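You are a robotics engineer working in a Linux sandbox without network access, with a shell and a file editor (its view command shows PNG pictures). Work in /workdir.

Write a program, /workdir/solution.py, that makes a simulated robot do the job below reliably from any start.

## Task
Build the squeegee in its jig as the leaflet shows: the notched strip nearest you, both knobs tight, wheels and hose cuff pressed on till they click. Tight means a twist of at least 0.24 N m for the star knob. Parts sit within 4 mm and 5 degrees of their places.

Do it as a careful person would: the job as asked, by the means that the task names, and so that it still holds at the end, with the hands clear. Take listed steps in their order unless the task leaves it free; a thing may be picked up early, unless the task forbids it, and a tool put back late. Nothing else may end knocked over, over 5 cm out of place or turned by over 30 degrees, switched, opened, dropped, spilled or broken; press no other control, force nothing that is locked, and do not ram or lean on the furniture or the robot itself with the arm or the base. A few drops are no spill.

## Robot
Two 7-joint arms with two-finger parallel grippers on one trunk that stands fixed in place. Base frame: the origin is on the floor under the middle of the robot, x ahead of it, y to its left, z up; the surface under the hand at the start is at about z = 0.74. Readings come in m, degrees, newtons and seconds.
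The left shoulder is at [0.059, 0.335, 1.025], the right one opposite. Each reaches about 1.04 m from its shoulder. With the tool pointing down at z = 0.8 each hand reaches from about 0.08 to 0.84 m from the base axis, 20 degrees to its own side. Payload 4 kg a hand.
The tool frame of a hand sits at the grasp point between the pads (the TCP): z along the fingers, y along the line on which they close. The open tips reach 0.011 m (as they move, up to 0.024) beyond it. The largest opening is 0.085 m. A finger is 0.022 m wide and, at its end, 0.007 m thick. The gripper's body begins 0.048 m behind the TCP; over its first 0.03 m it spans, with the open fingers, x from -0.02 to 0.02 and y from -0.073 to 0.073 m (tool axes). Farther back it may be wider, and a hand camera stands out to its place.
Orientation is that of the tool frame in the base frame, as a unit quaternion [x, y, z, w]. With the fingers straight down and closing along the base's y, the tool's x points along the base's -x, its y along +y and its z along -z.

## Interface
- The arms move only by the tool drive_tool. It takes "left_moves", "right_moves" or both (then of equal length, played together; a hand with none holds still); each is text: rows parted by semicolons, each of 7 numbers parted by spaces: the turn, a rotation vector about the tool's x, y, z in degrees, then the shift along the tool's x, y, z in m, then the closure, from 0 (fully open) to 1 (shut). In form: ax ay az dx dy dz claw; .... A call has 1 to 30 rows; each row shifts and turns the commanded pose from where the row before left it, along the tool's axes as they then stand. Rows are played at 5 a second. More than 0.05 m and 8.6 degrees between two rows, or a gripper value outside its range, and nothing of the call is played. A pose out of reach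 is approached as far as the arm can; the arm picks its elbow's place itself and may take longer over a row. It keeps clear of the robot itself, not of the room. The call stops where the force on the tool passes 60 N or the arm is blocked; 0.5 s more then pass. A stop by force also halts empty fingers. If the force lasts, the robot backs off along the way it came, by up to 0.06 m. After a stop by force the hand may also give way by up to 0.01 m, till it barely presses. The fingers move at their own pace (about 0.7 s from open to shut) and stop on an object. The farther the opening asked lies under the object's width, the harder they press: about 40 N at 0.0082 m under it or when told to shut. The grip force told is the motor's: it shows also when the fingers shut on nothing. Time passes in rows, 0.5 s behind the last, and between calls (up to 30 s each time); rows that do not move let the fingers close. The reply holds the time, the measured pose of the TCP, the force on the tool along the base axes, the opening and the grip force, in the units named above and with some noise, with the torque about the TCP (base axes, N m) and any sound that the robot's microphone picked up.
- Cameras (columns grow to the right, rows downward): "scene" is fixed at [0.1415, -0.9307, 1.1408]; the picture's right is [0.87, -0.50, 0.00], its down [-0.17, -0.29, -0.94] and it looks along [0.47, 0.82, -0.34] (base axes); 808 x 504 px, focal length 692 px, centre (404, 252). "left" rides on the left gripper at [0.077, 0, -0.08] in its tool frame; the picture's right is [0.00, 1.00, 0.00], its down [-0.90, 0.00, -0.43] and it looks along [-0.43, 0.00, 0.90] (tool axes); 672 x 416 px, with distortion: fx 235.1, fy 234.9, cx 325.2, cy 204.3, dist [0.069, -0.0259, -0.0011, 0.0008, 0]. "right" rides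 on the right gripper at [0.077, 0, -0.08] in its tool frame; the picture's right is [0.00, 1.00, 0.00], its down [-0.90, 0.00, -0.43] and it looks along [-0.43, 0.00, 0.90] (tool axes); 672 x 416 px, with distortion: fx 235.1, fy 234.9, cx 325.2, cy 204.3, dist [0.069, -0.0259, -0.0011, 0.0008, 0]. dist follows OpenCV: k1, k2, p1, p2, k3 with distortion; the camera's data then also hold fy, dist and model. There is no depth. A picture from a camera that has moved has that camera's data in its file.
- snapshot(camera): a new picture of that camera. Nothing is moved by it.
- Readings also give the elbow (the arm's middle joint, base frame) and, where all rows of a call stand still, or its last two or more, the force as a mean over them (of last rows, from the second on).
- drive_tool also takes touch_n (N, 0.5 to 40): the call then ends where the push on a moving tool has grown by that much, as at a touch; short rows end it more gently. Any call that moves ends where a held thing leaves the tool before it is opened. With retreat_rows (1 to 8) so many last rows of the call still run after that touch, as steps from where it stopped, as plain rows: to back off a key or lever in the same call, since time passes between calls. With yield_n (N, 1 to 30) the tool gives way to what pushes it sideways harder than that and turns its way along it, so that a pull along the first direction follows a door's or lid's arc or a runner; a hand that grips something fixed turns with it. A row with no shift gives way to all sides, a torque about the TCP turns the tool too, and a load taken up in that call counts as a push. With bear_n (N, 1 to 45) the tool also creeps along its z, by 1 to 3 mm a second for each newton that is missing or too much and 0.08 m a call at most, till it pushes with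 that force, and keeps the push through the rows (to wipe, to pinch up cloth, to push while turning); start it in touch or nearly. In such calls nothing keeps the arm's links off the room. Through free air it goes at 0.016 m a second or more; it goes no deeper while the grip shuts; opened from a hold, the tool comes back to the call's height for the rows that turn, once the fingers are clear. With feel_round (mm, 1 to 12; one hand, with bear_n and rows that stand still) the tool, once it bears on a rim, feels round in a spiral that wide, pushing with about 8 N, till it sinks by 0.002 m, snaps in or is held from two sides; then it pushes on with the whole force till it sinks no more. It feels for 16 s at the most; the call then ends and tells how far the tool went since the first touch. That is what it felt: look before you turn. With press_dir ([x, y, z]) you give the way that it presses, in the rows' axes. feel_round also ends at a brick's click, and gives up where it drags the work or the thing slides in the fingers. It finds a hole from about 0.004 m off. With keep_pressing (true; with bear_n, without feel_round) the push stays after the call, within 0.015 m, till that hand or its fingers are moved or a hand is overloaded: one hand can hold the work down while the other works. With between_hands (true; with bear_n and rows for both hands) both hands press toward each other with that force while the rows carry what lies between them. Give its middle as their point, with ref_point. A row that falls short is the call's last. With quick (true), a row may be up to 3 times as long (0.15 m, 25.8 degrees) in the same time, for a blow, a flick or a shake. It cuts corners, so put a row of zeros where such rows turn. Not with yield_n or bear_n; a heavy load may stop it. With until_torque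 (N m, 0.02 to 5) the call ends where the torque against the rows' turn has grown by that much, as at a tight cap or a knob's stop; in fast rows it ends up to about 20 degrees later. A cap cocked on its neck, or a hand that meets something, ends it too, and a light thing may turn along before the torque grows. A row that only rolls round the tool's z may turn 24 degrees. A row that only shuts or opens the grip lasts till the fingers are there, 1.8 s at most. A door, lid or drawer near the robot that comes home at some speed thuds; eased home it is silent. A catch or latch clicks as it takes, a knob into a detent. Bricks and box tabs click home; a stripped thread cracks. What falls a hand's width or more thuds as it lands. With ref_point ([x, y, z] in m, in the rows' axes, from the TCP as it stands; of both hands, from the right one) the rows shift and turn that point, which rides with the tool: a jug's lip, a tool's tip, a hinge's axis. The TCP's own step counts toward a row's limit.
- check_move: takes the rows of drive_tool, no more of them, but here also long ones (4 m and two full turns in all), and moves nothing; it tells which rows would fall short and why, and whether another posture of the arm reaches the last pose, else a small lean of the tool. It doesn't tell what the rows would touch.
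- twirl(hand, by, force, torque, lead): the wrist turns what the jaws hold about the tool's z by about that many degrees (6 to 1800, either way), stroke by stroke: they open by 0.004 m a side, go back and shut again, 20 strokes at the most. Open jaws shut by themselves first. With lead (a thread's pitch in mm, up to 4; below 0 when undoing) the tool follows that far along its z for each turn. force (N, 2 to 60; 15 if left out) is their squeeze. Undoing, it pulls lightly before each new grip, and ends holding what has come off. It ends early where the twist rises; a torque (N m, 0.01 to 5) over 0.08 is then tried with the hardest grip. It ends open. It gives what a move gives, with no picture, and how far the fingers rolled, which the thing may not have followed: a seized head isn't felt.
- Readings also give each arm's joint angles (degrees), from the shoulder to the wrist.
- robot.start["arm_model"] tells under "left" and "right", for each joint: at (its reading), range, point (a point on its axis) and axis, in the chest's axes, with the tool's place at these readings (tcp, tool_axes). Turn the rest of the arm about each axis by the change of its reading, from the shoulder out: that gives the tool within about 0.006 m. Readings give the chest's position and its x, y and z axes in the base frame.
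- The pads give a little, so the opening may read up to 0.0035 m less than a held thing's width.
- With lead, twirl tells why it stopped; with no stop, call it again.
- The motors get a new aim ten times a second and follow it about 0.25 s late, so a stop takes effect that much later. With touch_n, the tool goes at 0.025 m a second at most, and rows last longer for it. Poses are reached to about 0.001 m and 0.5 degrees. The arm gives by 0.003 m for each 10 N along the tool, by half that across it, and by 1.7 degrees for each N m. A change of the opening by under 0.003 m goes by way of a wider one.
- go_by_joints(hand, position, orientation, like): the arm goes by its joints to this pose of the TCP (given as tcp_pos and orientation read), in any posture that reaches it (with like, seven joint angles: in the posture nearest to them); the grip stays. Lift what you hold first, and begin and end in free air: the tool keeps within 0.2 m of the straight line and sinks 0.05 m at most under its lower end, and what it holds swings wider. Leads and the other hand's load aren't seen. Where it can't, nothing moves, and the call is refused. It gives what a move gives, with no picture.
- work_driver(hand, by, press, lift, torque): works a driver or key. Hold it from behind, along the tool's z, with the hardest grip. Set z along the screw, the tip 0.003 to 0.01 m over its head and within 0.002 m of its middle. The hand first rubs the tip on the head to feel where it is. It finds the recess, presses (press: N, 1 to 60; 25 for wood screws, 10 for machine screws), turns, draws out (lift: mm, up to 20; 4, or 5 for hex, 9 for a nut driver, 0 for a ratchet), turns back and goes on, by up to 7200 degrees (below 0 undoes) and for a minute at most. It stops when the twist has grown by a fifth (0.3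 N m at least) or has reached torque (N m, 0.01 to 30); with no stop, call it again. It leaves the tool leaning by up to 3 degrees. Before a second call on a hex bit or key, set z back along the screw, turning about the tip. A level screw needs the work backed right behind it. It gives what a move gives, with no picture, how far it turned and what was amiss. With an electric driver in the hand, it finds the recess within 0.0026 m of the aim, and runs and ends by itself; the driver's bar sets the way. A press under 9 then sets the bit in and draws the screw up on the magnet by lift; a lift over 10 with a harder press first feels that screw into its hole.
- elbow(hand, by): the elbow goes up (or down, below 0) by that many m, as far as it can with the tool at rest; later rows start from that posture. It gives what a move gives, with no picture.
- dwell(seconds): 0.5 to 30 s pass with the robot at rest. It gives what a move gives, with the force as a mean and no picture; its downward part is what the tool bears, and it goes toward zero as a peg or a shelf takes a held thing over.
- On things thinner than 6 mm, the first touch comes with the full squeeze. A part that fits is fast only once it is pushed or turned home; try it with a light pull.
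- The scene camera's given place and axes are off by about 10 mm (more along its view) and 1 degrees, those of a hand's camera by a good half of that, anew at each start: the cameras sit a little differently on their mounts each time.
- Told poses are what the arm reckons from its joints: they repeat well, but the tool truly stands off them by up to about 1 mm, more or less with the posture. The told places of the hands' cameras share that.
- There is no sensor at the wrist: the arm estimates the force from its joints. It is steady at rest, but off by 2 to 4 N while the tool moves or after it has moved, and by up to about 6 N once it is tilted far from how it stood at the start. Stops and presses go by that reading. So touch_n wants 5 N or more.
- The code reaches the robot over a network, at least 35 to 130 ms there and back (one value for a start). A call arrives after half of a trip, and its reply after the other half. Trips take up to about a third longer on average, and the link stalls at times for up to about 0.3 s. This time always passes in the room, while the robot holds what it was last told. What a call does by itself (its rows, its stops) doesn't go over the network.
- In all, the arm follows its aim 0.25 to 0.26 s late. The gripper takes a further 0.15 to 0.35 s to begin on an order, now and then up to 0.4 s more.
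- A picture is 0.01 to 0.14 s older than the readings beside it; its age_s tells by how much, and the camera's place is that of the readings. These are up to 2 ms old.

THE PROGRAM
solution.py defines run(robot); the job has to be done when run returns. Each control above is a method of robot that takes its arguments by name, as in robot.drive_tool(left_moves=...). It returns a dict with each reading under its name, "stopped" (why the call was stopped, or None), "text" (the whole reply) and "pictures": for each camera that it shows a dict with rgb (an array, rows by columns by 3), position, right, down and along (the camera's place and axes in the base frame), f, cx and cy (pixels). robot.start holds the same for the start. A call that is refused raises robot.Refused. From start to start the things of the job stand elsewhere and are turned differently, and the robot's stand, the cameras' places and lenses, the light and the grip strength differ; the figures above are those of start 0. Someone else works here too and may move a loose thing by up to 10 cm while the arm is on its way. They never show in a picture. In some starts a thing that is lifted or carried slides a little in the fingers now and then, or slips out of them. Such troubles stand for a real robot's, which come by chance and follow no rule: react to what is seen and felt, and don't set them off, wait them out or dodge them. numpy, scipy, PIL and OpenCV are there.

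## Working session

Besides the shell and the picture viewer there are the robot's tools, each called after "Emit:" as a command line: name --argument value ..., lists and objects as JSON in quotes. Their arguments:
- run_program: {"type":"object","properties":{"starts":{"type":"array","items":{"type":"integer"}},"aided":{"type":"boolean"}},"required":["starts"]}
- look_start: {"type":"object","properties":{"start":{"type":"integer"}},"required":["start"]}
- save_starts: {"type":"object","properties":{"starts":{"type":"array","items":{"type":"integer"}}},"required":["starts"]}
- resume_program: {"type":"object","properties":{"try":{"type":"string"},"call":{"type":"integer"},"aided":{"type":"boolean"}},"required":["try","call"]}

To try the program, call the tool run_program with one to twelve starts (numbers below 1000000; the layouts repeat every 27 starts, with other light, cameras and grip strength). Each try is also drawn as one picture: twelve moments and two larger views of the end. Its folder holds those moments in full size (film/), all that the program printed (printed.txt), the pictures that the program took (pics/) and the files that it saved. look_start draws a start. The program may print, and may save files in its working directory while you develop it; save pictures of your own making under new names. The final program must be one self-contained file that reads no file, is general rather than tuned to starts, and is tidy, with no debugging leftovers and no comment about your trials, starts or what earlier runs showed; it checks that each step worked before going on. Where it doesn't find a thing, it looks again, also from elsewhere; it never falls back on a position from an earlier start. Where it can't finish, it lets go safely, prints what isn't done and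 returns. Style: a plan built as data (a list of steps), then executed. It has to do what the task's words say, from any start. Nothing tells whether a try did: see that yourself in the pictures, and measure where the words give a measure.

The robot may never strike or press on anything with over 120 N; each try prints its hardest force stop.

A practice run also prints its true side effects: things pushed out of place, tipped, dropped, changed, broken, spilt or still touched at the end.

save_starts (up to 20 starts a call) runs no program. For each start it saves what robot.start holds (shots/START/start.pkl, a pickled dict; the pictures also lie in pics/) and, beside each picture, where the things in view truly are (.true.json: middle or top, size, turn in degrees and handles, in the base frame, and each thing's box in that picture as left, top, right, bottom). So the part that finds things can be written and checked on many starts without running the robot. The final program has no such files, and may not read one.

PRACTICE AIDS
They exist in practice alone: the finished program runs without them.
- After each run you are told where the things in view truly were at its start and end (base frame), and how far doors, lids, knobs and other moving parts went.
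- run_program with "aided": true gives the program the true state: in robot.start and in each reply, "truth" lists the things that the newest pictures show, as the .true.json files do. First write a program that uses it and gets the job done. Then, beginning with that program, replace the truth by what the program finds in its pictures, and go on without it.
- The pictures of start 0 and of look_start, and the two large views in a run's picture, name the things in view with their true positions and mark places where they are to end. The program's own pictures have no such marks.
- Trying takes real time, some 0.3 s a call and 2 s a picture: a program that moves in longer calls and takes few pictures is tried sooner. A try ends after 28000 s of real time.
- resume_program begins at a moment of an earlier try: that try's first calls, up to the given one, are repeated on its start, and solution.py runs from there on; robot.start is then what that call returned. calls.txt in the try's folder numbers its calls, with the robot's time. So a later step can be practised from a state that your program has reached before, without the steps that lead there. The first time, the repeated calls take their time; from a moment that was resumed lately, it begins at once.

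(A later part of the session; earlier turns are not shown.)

```bash
cd /workdir && cat src/40_arm.py src/45_grips.py src/50_room.py
```

```text
# ---------------------------------------------------------------- arms

UPPER_ARM, FOREARM, HAND = 0.4208, 0.3143, 0.3095
SHUT = 0.0
PLAY = np.array([0.65 * MM] * 3 + [0.32] * 3)


def corner(a, b, opposite):
    """The angle, in radians, between the sides a and b of a triangle."""
    return np.arccos(np.clip((a ** 2 + b ** 2 - opposite ** 2) / (2 * a * b), -1, 1))


class Arm:
    """One arm with its gripper and camera, and the part that it holds."""

    def __init__(self, robot, name):
        self.robot, self.name = robot, name
        self.side = 1 if name == "left" else -1
        self.shoulder = np.array([0.059, 0.335 * self.side, 1.025])
        self.held = self.grip = self.in_hand = None
        self.read(robot.start)
        self.aim, self.opening = self.pose, WIDEST
        self.camera = Camera(self.pose, robot.start["pictures"][name])

    def read(self, reply):
        self.reply = reply
        self.pose = shift(*reply[self.name + "_tcp_pos"])
        self.pose[:3, :3] = Rotation.from_quat(reply[self.name + "_orientation"]).as_matrix()
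        self.width = reply[self.name + "_gripper_width"]
        if self.held:
            self.held.pose = self.pose @ self.in_hand

    @property
    def hand(self):
        return Thing(self.name + " hand", gripper(self.width), self.pose)

    def hold(self, part, grip):
        self.held, self.grip, self.in_hand = part, grip, inv(grip.pose)
        self.read(self.reply)

    def bulk(self, poses):
        """Points on the hand and its load at each of the poses."""
        points = gripper(max(self.width, self.opening)).skin
        if self.held:
            points = np.vstack([points, carry(self.in_hand, self.held.shape.skin)])
        return carry(np.array(poses), points)

    def posture(self, poses):
        """For tool poses: wrist roll, heading of the arm, and how awkward they are (inf: out of reach)."""
        x, y, z, position = (np.asarray(poses)[..., :3, i] for i in range(4))
        wrist = position - HAND * z - self.shoulder
        span = norm(wrist, axis=-1)
        heading, rise = np.radians(bearing(wrist)), np.arcsin(wrist[..., 2] / span)
        slope = rise - corner(span, FOREARM, UPPER_ARM)
        forearm = np.stack([np.cos(slope) * np.cos(heading), np.cos(slope) * np.sin(heading), np.sin(slope)], -1)
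        hinge = np.cross(forearm, z)
        roll = np.degrees(np.arctan2((hinge * x).sum(-1), -(hinge * y).sum(-1)))
        bent_down = hinge[..., 1] * np.cos(heading) - hinge[..., 0] * np.sin(heading)
        steepness = np.degrees(rise + corner(span, UPPER_ARM, FOREARM))
        fine = ((norm(wrist[..., :2], axis=-1) > 0.2) & (wrist[..., 0] > 0.08) & (span > 0.27) & (span < 0.718)
                & (steepness < 80) & (abs(roll) < 162) & (bent_down > 0.15) & (angle_between(forearm, z) < 112))
        strain = (np.maximum(span - 0.67, 0) / 0.03 + np.maximum(abs(roll) - 110, 0) / 50
                  + np.maximum(steepness - 68, 0) / 10)
        return roll, np.degrees(heading), np.where(fine, strain, np.inf)

    def strain(self, *poses):
        """The greatest strain over the poses, or over each set of them."""
        return np.max([self.posture(pose)[2] for pose in poses], 0)

    def path(self, goals, pace):
        """For each goal the poses, one to a row, that lead on to it; the wrist rolls the way its limits allow."""
        here = tool_coordinates(self.aim)
        forearm = self.pose[:3, 3] - HAND * self.pose[:3, 2] - self.reply[self.name + "_elbow"]
        roll, heading = -self.side * self.reply[self.name + "_joint angles"][6], bearing(forearm)
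        legs = []
        for goal in goals:
            there = tool_coordinates(goal)
            new_roll, new_heading, _ = self.posture(goal)
            twist = new_roll - roll + wrap(new_heading - heading)
            there[3] = here[3] + twist + wrap(there[3] - here[3] - twist)
            change = there - here
            rows = int(max(norm(change[:3]) / pace, (abs(change[3]) + norm(change[4:])) / 8.0)) + 1
            steps = (here + change * row / rows for row in range(1, rows + 1))
            legs.append([tool_pose(step[:3], step[3], step[4:]) for step in steps])
            here, roll, heading = there, new_roll, new_heading
        return legs

    def play(self, poses, pressing=False, **guards):
        """Drives through the poses. Gives what stopped the arm, or None."""
        claw = np.clip(1 - self.opening / WIDEST, 0, 1)
        for first in range(0, len(poses), 30):
            rows = []
            for pose in poses[first:first + 30]:
                step = inv(self.aim) @ pose
                rows.append(" ".join("%.5f" % n for n in (*rotation_vector(step), *step[:3, 3], claw)))
                self.aim = pose
            self.read(self.robot.drive_tool(**{self.name + "_moves": "; ".join(rows)}, **guards))
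            if self.reply["stopped"] or "bear_n" in guards:
                self.aim = self.pose
                break
        miss = offset(self.aim, self.pose)
        if not pressing:
            self.aim = nudged(self.aim, miss * (abs(miss) > PLAY))
        if self.held and self.opening == SHUT and self.width < self.grip.width - 6 * MM:
            part, self.held = self.held, None
            raise Trouble(f"the {part.name} slipped out of the fingers")
        return self.reply["stopped"]

    def go(self, *goals, pace=0.04, **guards):
        return self.play(sum(self.path(goals, pace), []), **guards)

    def reach(self, *goals, pace=0.04, **guards):
        """Goes through the goals, and has to arrive."""
        stopped = self.go(*goals, pace=pace, **guards)
        miss = offset(goals[-1], self.pose)
        if norm(miss[:3]) > 6 * MM or norm(miss[3:]) > 3:
            raise Trouble(f"the {self.name} hand did not arrive: {stopped or 'out of reach'}")

    def settle(self, goal):
        """Goes to a near goal as exactly as the arm can."""
        for _ in range(3):
            self.reach(goal, pace=0.005, touch_n=12)
            if (abs(offset(goal, self.pose)) <= PLAY).all():
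                return

    def go_by_joints(self, goal, joints):
        orientation = Rotation.from_matrix(goal[:3, :3]).as_quat()
        self.read(self.robot.go_by_joints(hand=self.name, position=goal[:3, 3].tolist(),
                                          orientation=orientation.tolist(), like=joints))
        self.aim = self.pose

    def set_fingers(self, opening):
        self.opening = opening
        self.play([self.aim], pressing=True)

    def let_go(self):
        """Opens the fingers a little and draws the hand back."""
        self.held = None
        self.set_fingers(min(self.grip.width + 10 * MM, WIDEST))
        self.reach(self.aim @ shift(z=-0.02), pace=0.005)
        self.reach(self.aim @ shift(z=-0.04), pace=0.02)


# ---------------------------------------------------------------- grips

# The tool's pose in the part's frame, the width between the pads, how poor a grip it is, and whether
# the part can be put in its place with it.
Grip = namedtuple("Grip", "pose width cost final")


def pinches(places, width, twists=(0, 180), final=True):
    """Upright and leaning grips of this width in mm, with the fingertips at the places, given as (pose, cost)."""
    grips = []
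    for (place, cost), twist, lean in product(places, twists, (0, -12, 12, -24, 24, -36, 36)):
        toward_corner = 11 * MM * lean / 45
        rise = (11 * MM - abs(toward_corner)) * np.sin(np.radians(abs(lean)))
        pose = place @ tool_pose(rise * UP, twist, (0, lean)) @ shift(toward_corner, 0, -fingertip(width * MM))
        grips.append(Grip(pose, width * MM, cost + abs(lean) / 10, final and lean == 0))
    return grips


STRIP_GRIPS = (
    pinches([(on_arc(x, 0, 35.8), abs(x) / 16) for x in (0, -30, 30, -60, 60)], 9.1)
    + pinches([(on_arc(x, 0, 28), abs(x) / 40) for x in (0, -40, 40, -80, 80)], 9.1, final=False)
    + pinches([(on_arc(x * e, 0, 21.5) @ turn(x=90 * side) @ shift(z=-depth * MM), abs(x - 65) / 20 + 4 / depth)
               for x in (45, 65, 85, 105) for e in ENDS for side in ENDS for depth in (2, 4, 8)], 43, final=False))
GRIPS = {
    FRAME: pinches([(on_arc(0, 0, 2), 0)], 52.4),
    COVER: pinches([(on_arc(x, 0, 2.5), abs(x) / 10) for x in (0, -25, 25)], 52.4),
    NOTCHED: STRIP_GRIPS,
    PLAIN: STRIP_GRIPS,
    KNOB: pinches([(turn(z=72 * lobe) @ shift(1.55 * MM, 0, 9 * MM), 0) for lobe in range(5)], 31.5, (90, 270)),
    WHEEL: pinches([(shift(z=2.2 * MM), 0)], 44.1, range(0, 360, 20)),
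    CUFF: pinches([(shift(z=24 * MM), 0)], 32.9, range(0, 360, 20)),
}


# ---------------------------------------------------------------- moving among the things

TABLE_TOP = Thing("table", Shape(Box((0, 1500), both(1500), (-100, 0))), shift(z=TABLE))
TRUNK = Thing("trunk", Shape(Box((-200, 170), both(350), (0, 1600))), np.eye(4))
PARKED_JOINTS = [-22, 20, 0, 92, 0, 68, 92]


class Room:
    """The arms and what is known of the things. A thing that has not been found has no pose."""

    def __init__(self, robot):
        self.robot = robot
        self.arms = [Arm(robot, "left"), Arm(robot, "right")]
        self.things = {name: Thing(name, shape) for name, shape in THINGS.items()}
        self.loose = [thing for thing in self.things.values() if thing.shape in GRIPS]
        self.chart = None
        self.scans = self.setbacks = 0

    @property
    def scene(self):
        return [thing for thing in self.things.values() if thing.pose is not None]

    def other(self, arm):
        return self.arms[arm is self.arms[0]]

    def around(self, part):
        """All that stands still, but for this part."""
        return [thing for thing in (TABLE_TOP, TRUNK, *self.scene) if thing is not part]

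    def doubts(self, shape):
        """Random costs that grow with each setback, so that what failed is not simply done again."""
        return np.random.default_rng(self.setbacks).random(shape) * 0.5 * self.setbacks


def clashes(points, things, margin):
    """The things that the points come nearer to than the margin."""
    return [thing for thing in things if thing.distance(points, abs(margin) + MM).min() < margin]


def route(room, arm, goal):
    """The lowest free way to the goal: a pose to rise to, and the poses from there to one over the goal."""
    start, partner = arm.aim, room.other(arm)
    levels = np.arange(min(start[2, 3], goal[2, 3]), 1.11, 0.025)
    for (inward, share), level in product([(0, 0), *product((0.06, 0.14, 0.22), (0.5, 0, 1))], levels):
        up, over = (raised(pose, max(level - pose[2, 3], 0)) for pose in (start, goal))
        middle = up[:3, 3] * (1 - share) + over[:3, 3] * share - [inward, 0, 0]
        across = [shift(*middle - pose[:3, 3]) @ pose for pose in (up, over) if inward] + [over]
        legs = arm.path([up, *across, goal], 0.015)
        free_air = [up] + sum(legs[1:-1], [])
        in_reach = np.isfinite(arm.strain(sum(legs, [])))
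        if (in_reach[np.argmax(in_reach):].all()
                and not clashes(arm.bulk(free_air), room.around(arm.held), 0.015)
                and not clashes(arm.bulk(sum(legs, [])), [partner.hand], 0.012)):
            return up, across
    raise Trouble(f"there is no free way for the {arm.name} hand")


def travel(room, arm, goal):
    """Takes the hand and its load through free air to the goal."""
    up, across = route(room, arm, goal)
    if up[2, 3] > arm.aim[2, 3] + MM:
        arm.reach(up, pace=0.02)
    for pose in across:
        arm.reach(pose, pace=0.03 if arm.held else 0.04)
    if goal[2, 3] < across[-1][2, 3] - MM:
        arm.reach(goal, pace=0.005, touch_n=12)


def park(room, arm):
    """Takes the empty hand to its own side, well over the table, and the arm into its usual posture."""
    place = tool_pose((0.46, 0.5 * arm.side, 1.0), 110 * arm.side)
    if norm(arm.pose[:3, 3] - place[:3, 3]) > 0.01:
        try:
            travel(room, arm, place)
        except Trouble:
            arm.reach(raised(arm.aim, max(0.97 - arm.aim[2, 3], 0)), pace=0.005, touch_n=12)
            arm.go_by_joints(place, PARKED_JOINTS)
    if abs(np.subtract(arm.reply[arm.name + "_joint angles"], PARKED_JOINTS)).max() > 100:
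        arm.go_by_joints(place, PARKED_JOINTS)


# ---------------------------------------------------------------- looking

def stance(twist, lean, ahead, aside, distance):
    """The tool pose from which the camera has the origin at this distance and these angles off the tool's z."""
    tool = tool_pose((0, 0, 0), twist, (0, lean))
    ray = unit(np.array([-np.tan(np.radians(ahead)), np.tan(np.radians(aside)), 1]))
    return shift(*-carry(tool, [0.077, 0, -0.08] + distance * ray)) @ tool


STANCES = np.array([stance(*values) for values in product(
    range(0, 360, 20), (0, 20, 40), (-5, 15), (-30, 0, 30), (0.17, 0.21, 0.26, 0.32))])
STATIONS = [(0.62, 0.54, 90), (0.56, 0.36, 90), (0.54, 0.16, 90), (0.50, -0.02, 90),
            (0.62, 0.30, 180), (0.60, 0.40, 270), (0.56, 0.16, 250)]
AGREED = 0.5


def snapshot(room, arm):
    picture = room.robot.snapshot(camera=arm.name)["pictures"][arm.name]
    return View(picture, arm.camera, arm.width, [room.other(arm).hand])


def viewpoints(room, arm, points, earlier):
    """Free tool poses that show the points large and whole, from another side than the earlier views, the best first."""
    centre, partner = points.mean(0), room.other(arm)
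    poses = shift(*centre) @ STANCES
    eyes = poses @ arm.camera.mount
    sight = eyes[:, :3, 3] - centre
    shown = sample(arm.camera.mask(WIDEST), arm.camera.project(carry(inv(eyes), points)), cv2.INTER_NEAREST) > 0
    way = norm(poses[:, :3, 3] - arm.pose[:3, 3], axis=1) + angle_between(poses[:, :3, 0], arm.pose[:3, 0]) / 900
    worth = 1 / norm(sight, axis=1) / (1 + arm.strain(poses, raised(poses, 0.03)) / 4 + way / 2)
    worth /= 1 + room.doubts(len(poses)) / 8
    for back, apart in ((0, 0), (HAND, 0.15)):
        worth *= arm.side * (poses @ shift(z=-back) - partner.pose @ shift(z=-back))[:, 1, 3] > apart
    for view in earlier:
        worth *= np.minimum(angle_between(sight, view.pose[:3, 3] - centre) / 50, 1)
    ranked, bound = [], worth * shown.mean(1) ** 2
    for i in np.argsort(-bound):
        if bound[i] == 0 or len(ranked) > 3 and bound[i] < sorted(ranked)[-3][0]:
            break
        hand = carry(poses[i], gripper(WIDEST).skin)
        if not clashes(hand, room.around(None), 0.025) and not clashes(hand, [partner.hand], 0.04):
            lines = sight_lines(points, eyes[i, :3, 3])[:, RAY > 0.015]
            hidden = np.any([(thing.distance(lines, MM) < 0).any(1) for thing in (partner.hand, *room.scene)], 0)
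            ranked.append((worth[i] * (shown[i] & ~hidden).mean() ** 2, i))
    return [poses[i] for _, i in sorted(ranked, reverse=True)]


def look(room, arm, points, earlier=()):
    """Takes the hand to where its camera shows the points well, and gives its view."""
    arm.opening = WIDEST
    for pose in viewpoints(room, arm, points, earlier)[:6]:
        try:
            route(room, arm, pose)
        except Trouble:
            continue
        travel(room, arm, pose)
        return snapshot(room, arm)
    raise Trouble(f"the {arm.name} camera finds no place to look from")


def look_round(room, arm, points, count):
    """So many views of the points from different sides."""
    park(room, room.other(arm))
    views = []
    for _ in range(count):
        views.append(look(room, arm, points, views))
    return views


def outline(thing):
    """A few points along a thing's edges."""
    points = thing.shape.edges[0]
    return carry(thing.pose, points[np.linspace(0, len(points) - 1, 40).astype(int)])


def scan(room):
    """Views of the whole table from both hands, from other places each time."""
    drift = 0.03 * np.array([-abs(np.sin(2 * room.scans)), np.sin(room.scans), 0])
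    room.scans += 1
    views = []
    for arm in room.arms:
        park(room, arm)
    for arm in room.arms:
        arm.opening = WIDEST
        for x, y, twist in STATIONS:
            travel(room, arm, tool_pose([x, y * arm.side, 1.07] + drift, twist * arm.side))
            views.append(snapshot(room, arm))
        park(room, arm)
    return views


def search(room, thing, chart):
    """Tells whether the thing is in the chart; only then its pose is changed."""
    last_seen = thing.pose
    found = find(thing, chart, room.scene) > AGREED
    thing.pose = thing.pose if found else last_seen
    return found


def calibrate(room, views):
    """Learns how the cameras truly sit on the hands, from the three largest things. Gives those."""
    cameras = [arm.camera for arm in room.arms]
    for camera in cameras:
        balance_colours(camera, [view for view in views if view.camera is camera])
    chart = Chart(views)
    marks = [room.things[name] for name in ("jig", "frame", "cover")]
    for thing in marks:
        thing.pose = next((pose for _, pose in chart.search(LOOKS[thing.shape][0][0], 1)), None)
    marks = {thing: ON_TABLE for thing in marks if thing.pose is not None}
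    agreement = fit(views, marks, room.scene, (20, 20, 15, 15, 10, 10, 7, 5, 3, 2), cameras)
    for thing in marks:
        thing.pose = thing.pose if agreement[thing] > AGREED else None
    if room.things["jig"].pose is None:
        raise Trouble("the jig was not found")
    return [thing for thing in marks if thing.pose is not None]


def survey(room):
    """Finds the jig, the parts and what stands about."""
    views = scan(room)
    marks = calibrate(room, views)
    room.chart = Chart(views)
    for name, shape, pattern, within in FURNISHINGS:
        for score, pose in room.chart.search(pattern, 1):
            room.things[name] = Thing(name, shape, pose @ within if score > 0.3 else None)
    missing = [part for part in room.loose if part.pose is None and not search(room, part, room.chart)]
    jig = room.things["jig"]
    views = views + [view for arm in room.arms for view in look_round(room, arm, outline(jig), 3)]
    fit(views, {thing: ON_TABLE for thing in marks}, room.scene, (3, 2, 1), [arm.camera for arm in room.arms])
    if missing:
        chart = Chart(scan(room))
        for part in missing:
            search(room, part, chart)
    room.chart.vacate([part for part in room.loose if part.pose is not None])


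def resting_slack(part):
    """How far a part at rest may be off the pose at which it was last seen."""
    return slack((3, 3, 2), (2, 1, 2)) if part.shape in (NOTCHED, PLAIN) else slack((3, 3, 0.5), (0.3, 0.3, 4))


def locate(room, part):
    """Measures the part where it was last seen. If it is not there, looks round about, and then everywhere."""
    for wider in ("round about", "everywhere", None):
        if part.pose is not None:
            last_seen = part.pose
            arm = min(room.arms, key=lambda arm: norm(arm.shoulder - part.middle))
            views = look_round(room, arm, outline(part), 2)
            if best_fit(views, part, [(last_seen, resting_slack(part))], room.scene) > AGREED:
                return
            part.pose = last_seen
            if wider == "round about":
                area = ring(150) + [*part.middle[:2], TABLE]
                if search(room, part, Chart(views + look_round(room, arm, area, 3))):
                    continue
        if wider is None or not search(room, part, Chart(scan(room))):
            raise Trouble(f"the {part.name} was not found")
```

```bash
cd /workdir && cat src/60_handling.py src/70_job.py
```

```text
# ---------------------------------------------------------------- picking up and setting down

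APPROACH = 0.06
DETOUR = 6


def lies_flat(part):
    return part.pose[2, 2] < 0.7


def onward_strain(arm, grips, goals):
    """For each grip, the least strain with which the arm brings the part to one of the goals."""
    tools = np.array(goals)[:, None] @ np.array([grip.pose for grip in grips])
    return np.where([grip.final for grip in grips], arm.strain(tools, raised(tools, 0.06)).min(0), np.inf)


def choose_grip(room, part, goals, movable):
    """The best way to take the part: arm, grip, opening, and which of the movable things have to go first."""
    grips = GRIPS[part.shape]
    takes = part.pose @ np.array([grip.pose for grip in grips])
    from_above = (takes[:, 2, 2] < -0.75) & (abs(takes[:, 2, 1]) < 0.4)
    costs = np.array([arm.strain(takes, takes @ shift(z=-APPROACH), raised(takes, 0.06))
                      + np.minimum(onward_strain(arm, grips, goals), DETOUR) for arm in room.arms])
    costs = np.where(from_above, costs + [grip.cost for grip in grips] + room.doubts(costs.shape), np.inf)
    best, choice = np.inf, None
    for side, i in zip(*np.unravel_index(np.argsort(costs, None), costs.shape)):
        if costs[side, i] >= best:
            break
        if clashes(carry(takes[i], gripper(grips[i].width).skin), [TABLE_TOP], 0.5 * MM):
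            continue
        way_in = np.array([takes[i] @ shift(z=-back) for back in spaced(0, APPROACH, 0.012)])
        for gap, margin, risk in ((6, 6, 0), (5, 2.5, 0.5), (3, 1.2, 2)):
            opening = grips[i].width + 2 * gap * MM
            blockers = clashes(carry(way_in, gripper(opening).skin), set(room.scene) - {part}, margin * MM)
            cost = costs[side, i] + risk + DETOUR * len(blockers)
            if cost < best and set(blockers) <= set(movable):
                best, choice = cost, (room.arms[side], grips[i], opening, blockers)
    if choice is None:
        raise Trouble(f"there is no way to grip the {part.name}")
    return choice


def close_on(room, arm, part, grip, freedom, views=()):
    """From just before the part: checks where it is, goes in and shuts the fingers on it."""
    view, before, expected = snapshot(room, arm), arm.aim, part.pose
    if fit([view, *views], {part: freedom}, room.scene, exact=view)[part] < AGREED:
        part.pose = expected
        raise Trouble(f"the {part.name} is not where it was")
    take = part.pose @ grip.pose
    arm.settle(take @ shift(z=-0.035))
    arm.go(take, pace=0.004, touch_n=9)
    if norm(arm.pose[:3, 3] - take[:3, 3]) < 2.5 * MM:
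        opening = arm.opening
        arm.set_fingers(SHUT)
        if abs(arm.width - grip.width) < 3 * MM:
            return arm.hold(part, grip)
        arm.set_fingers(opening)
    arm.go(before, pace=0.01)
    raise Trouble(f"the fingers did not get round the {part.name}")


def pick_up(room, part, goals, movable):
    """Lifts the part, if possible so that it can be taken to one of the goals. Gives the arm."""
    locate(room, part)
    arm, grip, opening, blockers = choose_grip(room, part, goals, movable)
    if blockers:
        for blocker in blockers:
            put_aside(room, blocker)
        return pick_up(room, part, goals, [])
    park(room, room.other(arm))
    arm.opening = opening
    travel(room, arm, part.pose @ grip.pose @ shift(z=-APPROACH))
    close_on(room, arm, part, grip, slack((2, 2, 0.7), (0.5, 0.5, 2)))
    arm.reach(raised(arm.aim, 0.03), pace=0.006)
    return arm


def free_spots(room, arm, goals):
    """Tool poses that set the held part on bare table, the nearest first; from there it has to get on to a goal."""
    part = arm.held
    rest = max(ON_ITS_SIDE if lies_flat(part) else UPRIGHT, key=lambda pose: pose[2, :3] @ part.pose[2, :3])
    places = grid(spaced(0.3, 0.75, 0.025), spaced(-0.6, 0.6, 0.025), [TABLE])
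    places = places[room.chart.at(0, "bare", places) > 0.5]
    spots = np.array([turn(z=twist) @ rest for twist in range(0, 360, 20)])
    spots = np.concatenate([shift(*place) @ spots for place in places])
    tools = spots @ inv(arm.in_hand)
    costs = (arm.strain(tools, raised(tools, 0.06)) + 4 * norm(spots[:, :3, 3] - part.pose[:3, 3], axis=1)
             + angle_between(spots[:, :3, 0], part.pose[:3, 0]) / 180 + room.doubts(len(spots)))
    if goals is not None and not lies_flat(part):
        grips = [grip for grip in GRIPS[part.shape] if grip.final and grip.cost == 0]
        costs += np.min([helper.strain(spots @ grip.pose) + strain for helper in room.arms
                         for grip, strain in zip(grips, onward_strain(helper, grips, goals))], 0)
    others = [thing for thing in room.scene if thing is not part]
    rim = part.shape.skin[::len(part.shape.skin) // 60]
    for i in np.argsort(costs)[:np.isfinite(costs).sum()]:
        body = carry(spots[i], rim)
        ground = body[:, None] + ring(30)[::4]
        if (room.chart.at(0, "bare", ground).mean() > 0.9 and not clashes(body, others, 0.035)
                and not clashes(arm.bulk(tools[i:i + 1]), others, 0.012)):
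            yield tools[i]


def set_down(room, arm, goals=None):
    """Sets the held part down on a free spot."""
    tool = next(free_spots(room, arm, goals), None)
    if tool is None:
        raise Trouble(f"there is no free spot for the {arm.held.name}")
    travel(room, arm, raised(tool, 0.02))
    arm.go(raised(tool, -1.5 * MM), pace=0.002, touch_n=7, pressing=True)
    part = arm.held
    arm.let_go()
    part.pose = tool @ arm.in_hand


def put_aside(room, part):
    set_down(room, pick_up(room, part, [part.pose], []))


def hand_over(room, giver, goals):
    """Has the other hand take a strip that was picked up lying, by its bead. Gives that arm."""
    part, taker = giver.held, room.other(giver)
    grips = [grip for grip in GRIPS[part.shape] if grip.final]
    meetings = np.array([shift(x, y, 0.92) @ turn(z=twist) @ turn(x=tilt) for x, y, twist, tilt in product(
        (0.45, 0.53, 0.6), (-0.1, 0, 0.1), range(0, 360, 15), (-55, -45, -35, 35, 45, 55))])
    gives, takes = meetings @ inv(giver.in_hand), meetings[:, None] @ np.array([grip.pose for grip in grips])
    costs = (giver.strain(gives, gives @ shift(z=-APPROACH))[:, None] + taker.strain(takes, takes @ shift(z=-APPROACH))
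             + np.minimum(onward_strain(taker, grips, goals), DETOUR) + [grip.cost for grip in grips]
             + 10 * (gives[:, None, 2, 2] ** 2 + takes[..., 2, 2] ** 2 - 2 * gives[:, None, 2, 2] * takes[..., 2, 2])
             + room.doubts(takes.shape[:2]))
    giver_hand = Thing("hand", gripper(WIDEST), inv(giver.in_hand))
    costs[:, [bool(clashes(carry(grip.pose, gripper(0.025).skin), [giver_hand], 0.02)) for grip in grips]] = np.inf
    for m, g in zip(*np.unravel_index(np.argsort(costs, None)[:np.isfinite(costs).sum()], costs.shape)):
        bulk = np.vstack([giver.bulk(gives[m:m + 1])[0], carry(takes[m, g], gripper(0.025).skin)])
        if not clashes(bulk, room.around(part), 0.03):
            break
    else:
        raise Trouble(f"the hands find no place to pass the {part.name}")
    travel(room, giver, gives[m])
    side_view = look(room, taker, outline(part))
    freedom = slack((5, 3, 1), (4, 1, 5))
    taker.opening = grips[g].width + 16 * MM
    fit([side_view, snapshot(room, giver)], {part: freedom}, room.scene, (10, 6, 3, 1.5))
    travel(room, taker, part.pose @ grips[g].pose @ shift(z=-APPROACH))
    close_on(room, taker, part, grips[g], freedom, [side_view])
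    giver.let_go()
    park(room, giver)
    return taker


def fetch(room, part, goals):
    """Gets the part into a hand that can bring it to one of the goals, by way of the table if need be."""
    for _ in range(3):
        arm = pick_up(room, part, goals, [other for other in room.loose if other is not part])
        if lies_flat(part):
            arm = hand_over(room, arm, goals)
        if np.isfinite(onward_strain(arm, [arm.grip], goals)[0]):
            return arm
        set_down(room, arm, goals)
    raise Trouble(f"no hand can bring the {part.name} to its place")


# ---------------------------------------------------------------- putting parts in their places

# A part, what it goes on, its pose there, from what height over that it is lowered, and what joins the two.
Joint = namedtuple("Joint", "part base seat height join")

ROUND = (KNOB, WHEEL, CUFF)
ROOM_FOR_THE_WORK = Shape(Box(both(207), both(32), (0, 28)), Box(both(207), both(48), (28, 120)), bent=True)
PROBES = [np.eye(4), np.eye(4), *(shift(0, 0.8 * MM * s) for s in ENDS), *(shift(0.9 * MM * s) for s in ENDS),
          *(turn(z=0.4 * s) for s in ENDS)]


def clear_jig(room):
    """Puts aside the parts that lie where the squeegee is to be built."""
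    work = Thing("work", ROOM_FOR_THE_WORK, room.things["jig"].pose)
    for part in sorted(set(room.loose) & set(room.scene), key=lambda part: -part.middle[2]):
        if part.shape is not FRAME and clashes(carry(part.pose, part.shape.skin), [work], 0):
            put_aside(room, part)


def lower(arm, tool, force):
    """Goes down to the tool pose or till the part bears. Gives the height that is left."""
    arm.go(raised(tool, -1.5 * MM), pace=0.002, touch_n=force, pressing=True)
    return arm.pose[2, 3] - tool[2, 3]


def lay(room, arm, tool):
    """Lowers the part straight into its place."""
    return lower(arm, tool, 9) < 2.5 * MM


def slot(room, arm, tool):
    """Dips one end of a strip into its slot, slides it to the slot's end, sinks it in aslant and levels it."""
    def dipped(depth, inset, pitch):
        strip = on_arc(-inset, 0, 35 - depth) @ shift(0.15) @ turn(y=pitch) @ shift(-0.15)
        return tool @ arm.in_hand @ strip @ inv(arm.in_hand)

    arm.settle(dipped(-4, 2.5, 3))
    steps = dipped(7, 2.5, 3), dipped(8, 0, 3), dipped(22, 0.3, 3), dipped(24, 0, 0)
    return not arm.go(*steps, pace=0.0015, touch_n=9, pressing=True) and lay(room, arm, tool)


def click(room, arm, tool):
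    """Presses the part on till it clicks."""
    for force in (10, 18):
        left = lower(arm, tool, force)
        if "snap" in arm.reply["text"] or "click" in arm.reply["text"]:
            return left < 2.5 * MM or lay(room, arm, tool)
        if left > 6 * MM:
            break
    return False


def screw(room, arm, tool):
    """Sets the knob on its stud and turns it tight."""
    started = raised(tool, 6 * MM)
    if lower(arm, started, 7) > 1.6 * MM:
        arm.play([arm.aim] * 3, bear_n=8, feel_round=3)
    if abs(arm.pose[2, 3] - started[2, 3]) > 1.8 * MM:
        return False
    park(room, room.other(arm))
    knob, arm.held = arm.held, None
    for _ in range(5):
        arm.read(room.robot.twirl(hand=arm.name, by=1800, force=15, torque=0.4, lead=1.0))
        arm.aim, arm.opening = arm.pose, arm.width
        if "rose to the torque asked for" in arm.reply["text"]:
            knob.pose = tool @ arm.in_hand
            return True
    arm.let_go()
    raise Trouble(f"the {knob.name} does not get tight")


def seats_of(room, joint):
    """The poses that the part may have on its base."""
    twists = range(0, 360, 18) if room.things[joint.part].shape in ROUND else [0]
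    return [joint.seat @ turn(z=twist) for twist in twists]


def choose_seat(room, arm, joint):
    """Of the part's poses on its base, the one that the hand reaches best and has room at."""
    seats = seats_of(room, joint)
    tools = room.things[joint.base].pose @ np.array(seats) @ inv(arm.in_hand)
    costs = arm.strain(tools, raised(tools, 0.06)) + angle_between(tools[:, :3, 0], arm.pose[:3, 0]) / 400
    fingers = gripper(arm.grip.width + 10 * MM).skin
    others = [thing for thing in room.scene if thing is not arm.held]
    for margin in (5, 3, 1):
        for i in np.argsort(costs)[:np.isfinite(costs).sum()]:
            if not clashes(carry(raised(tools[i], 3 * MM), fingers), others, margin * MM):
                return seats[i]
    raise Trouble(f"the hand has no room to put the {joint.part} in")


def fit_on_jig(room, views, part, freedom, base):
    """Fits the part together with its base and the jig, which holds the views in place. Gives its agreement."""
    slacks = {part: freedom, base: slack((0.7, 0.7, 0.1), (0.1, 0.03, 0.2)), room.things["jig"]: FIXED}
    return fit(views, slacks, room.scene, (8, 5, 3, 1.5, 1))[part]


def line_up(room, arm, base, seat, side_view):
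    """Measures the held part over its base from two sides. Gives the tool pose that has the part in its seat."""
    part = arm.held
    freedom = slack((2, 2, 2), (3, 3, 1)) if part.shape in ROUND else slack((4, 1, 3), (1, 4, 0.6))
    if fit_on_jig(room, [snapshot(room, arm), side_view], part, freedom, base) < AGREED:
        raise Trouble(f"the {part.name} has shifted in the fingers")
    arm.in_hand = inv(arm.pose) @ part.pose
    if part.shape not in ROUND:
        return base.pose @ seat @ inv(arm.in_hand)
    if angle_between(part.pose[:3, 2], UP) > 6:
        raise Trouble(f"the {part.name} has tilted in the fingers")
    return shift(*carry(base.pose @ seat, 8 * MM * UP) - carry(part.pose, 8 * MM * UP)) @ arm.pose


def misfit(part, seat):
    """How far the worst point of the part lies from where it would in this seat."""
    points = np.outer([0, 0.02], UP) if part.shape in ROUND else part.shape.skin
    return norm(carry(part.pose, points) - carry(seat, points), axis=1).max()


def check_seated(room, joint, views):
    part, base = room.things[joint.part], room.things[joint.base]
    freedom = slack(3, (3, 3, 30) if part.shape in ROUND else (3, 2, 2))
    agreement, seat = fit_on_jig(room, views, part, freedom, base), base.pose @ joint.seat
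    if agreement < AGREED or misfit(part, seat) > 3.5 * MM:
        raise Trouble(f"the {part.name} does not sit in its place")
    off = inv(seat) @ part.pose
    part.pose = seat @ shift(*off[:2, 3]) @ turn(z=bearing(off[:3, 0]))


def install(room, joint):
    """Fetches a part, joins it to its base and checks that it sits there."""
    part, base = room.things[joint.part], room.things[joint.base]
    arm = fetch(room, part, [base.pose @ seat for seat in seats_of(room, joint)])
    helper, seat = room.other(arm), choose_seat(room, arm, joint)
    tool = base.pose @ seat @ inv(arm.in_hand)
    travel(room, arm, raised(tool, joint.height * MM + 0.015))
    nearby = carry(base.pose, base.shape.edges[0])
    nearby = nearby[norm(nearby - part.middle, axis=1) < norm(np.ptp(part.shape.bounds, axis=0)) / 2 + 0.06]
    side_view = look(room, helper, np.vstack([outline(part), nearby[::len(nearby) // 15 + 1]]), [snapshot(room, arm)])
    for probe in PROBES:
        tool = line_up(room, arm, base, seat @ probe, side_view)
        arm.settle(raised(tool, joint.height * MM))
        if joint.join(room, arm, tool):
            break
        arm.reach(raised(arm.aim, tool[2, 3] + joint.height * MM + 0.005 - arm.aim[2, 3]), pace=0.005)
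        side_view = snapshot(room, helper)
    else:
        raise Trouble(f"the {part.name} does not go in")
    arm.let_go()
    view = snapshot(room, arm)
    check_seated(room, joint, [view, look(room, helper, outline(part), [view])])
    park(room, helper)
    room.loose.remove(part)


def withdraw(room):
    """Sets down what is still held and takes both hands clear of the table."""
    for arm in sorted(room.arms, key=lambda arm: arm.held is not None):
        if arm.held:
            set_down(room, arm)
        park(room, arm)


# ---------------------------------------------------------------- the job

THINGS = {"jig": JIG, "frame": FRAME, "cover": COVER, "notched strip": NOTCHED, "plain strip": PLAIN, "cuff": CUFF,
          "first knob": KNOB, "second knob": KNOB, "first wheel": WHEEL, "second wheel": WHEEL}

PLAN = [
    ("find the jig and the parts", survey),
    ("clear the jig", clear_jig),
    ("lay the frame into the jig", install, Joint("frame", "jig", shift(z=32 * MM), 12, lay)),
    ("put the notched strip into the near slot", install,
     Joint("notched strip", "frame", shift(0, -SLOT * MM, -23 * MM), 45, slot)),
    ("put the plain strip into the far slot", install,
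     Joint("plain strip", "frame", shift(0, SLOT * MM, -23 * MM), 45, slot)),
    ("lay the cover on", install, Joint("cover", "frame", shift(z=12 * MM), 30, lay)),
    ("screw the first knob tight", install, Joint("first knob", "frame", on_arc(STUD, 0, 27), 14, screw)),
    ("screw the second knob tight", install, Joint("second knob", "frame", on_arc(-STUD, 0, 27), 14, screw)),
    ("press the first wheel on", install, Joint("first wheel", "frame", on_arc(PIN, 0, 13), 25, click)),
    ("press the second wheel on", install, Joint("second wheel", "frame", on_arc(-PIN, 0, 13), 25, click)),
    ("press the hose cuff on", install, Joint("cuff", "cover", shift(z=15 * MM), 21, click)),
    ("take the hands clear", withdraw),
]
TRIES = 6


def carry_out(room, words, action, *arguments):
    """Does one step, again if it goes wrong. Tells whether it worked."""
    for room.setbacks in range(TRIES):
        try:
            if room.setbacks:
                withdraw(room)
            action(room, *arguments)
            return True
        except (Trouble, room.robot.Refused) as trouble:
            print(f"Trying to {words}: {trouble}.")
    return False


def run(robot):
    room = Room(robot)
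    for done, step in enumerate(PLAN):
        if not carry_out(room, *step):
            carry_out(room, *PLAN[-1])
            print("Not done: " + "; ".join(words for words, *_ in PLAN[done:-1]) + ".")
            return
    print("The squeegee is built.")
```

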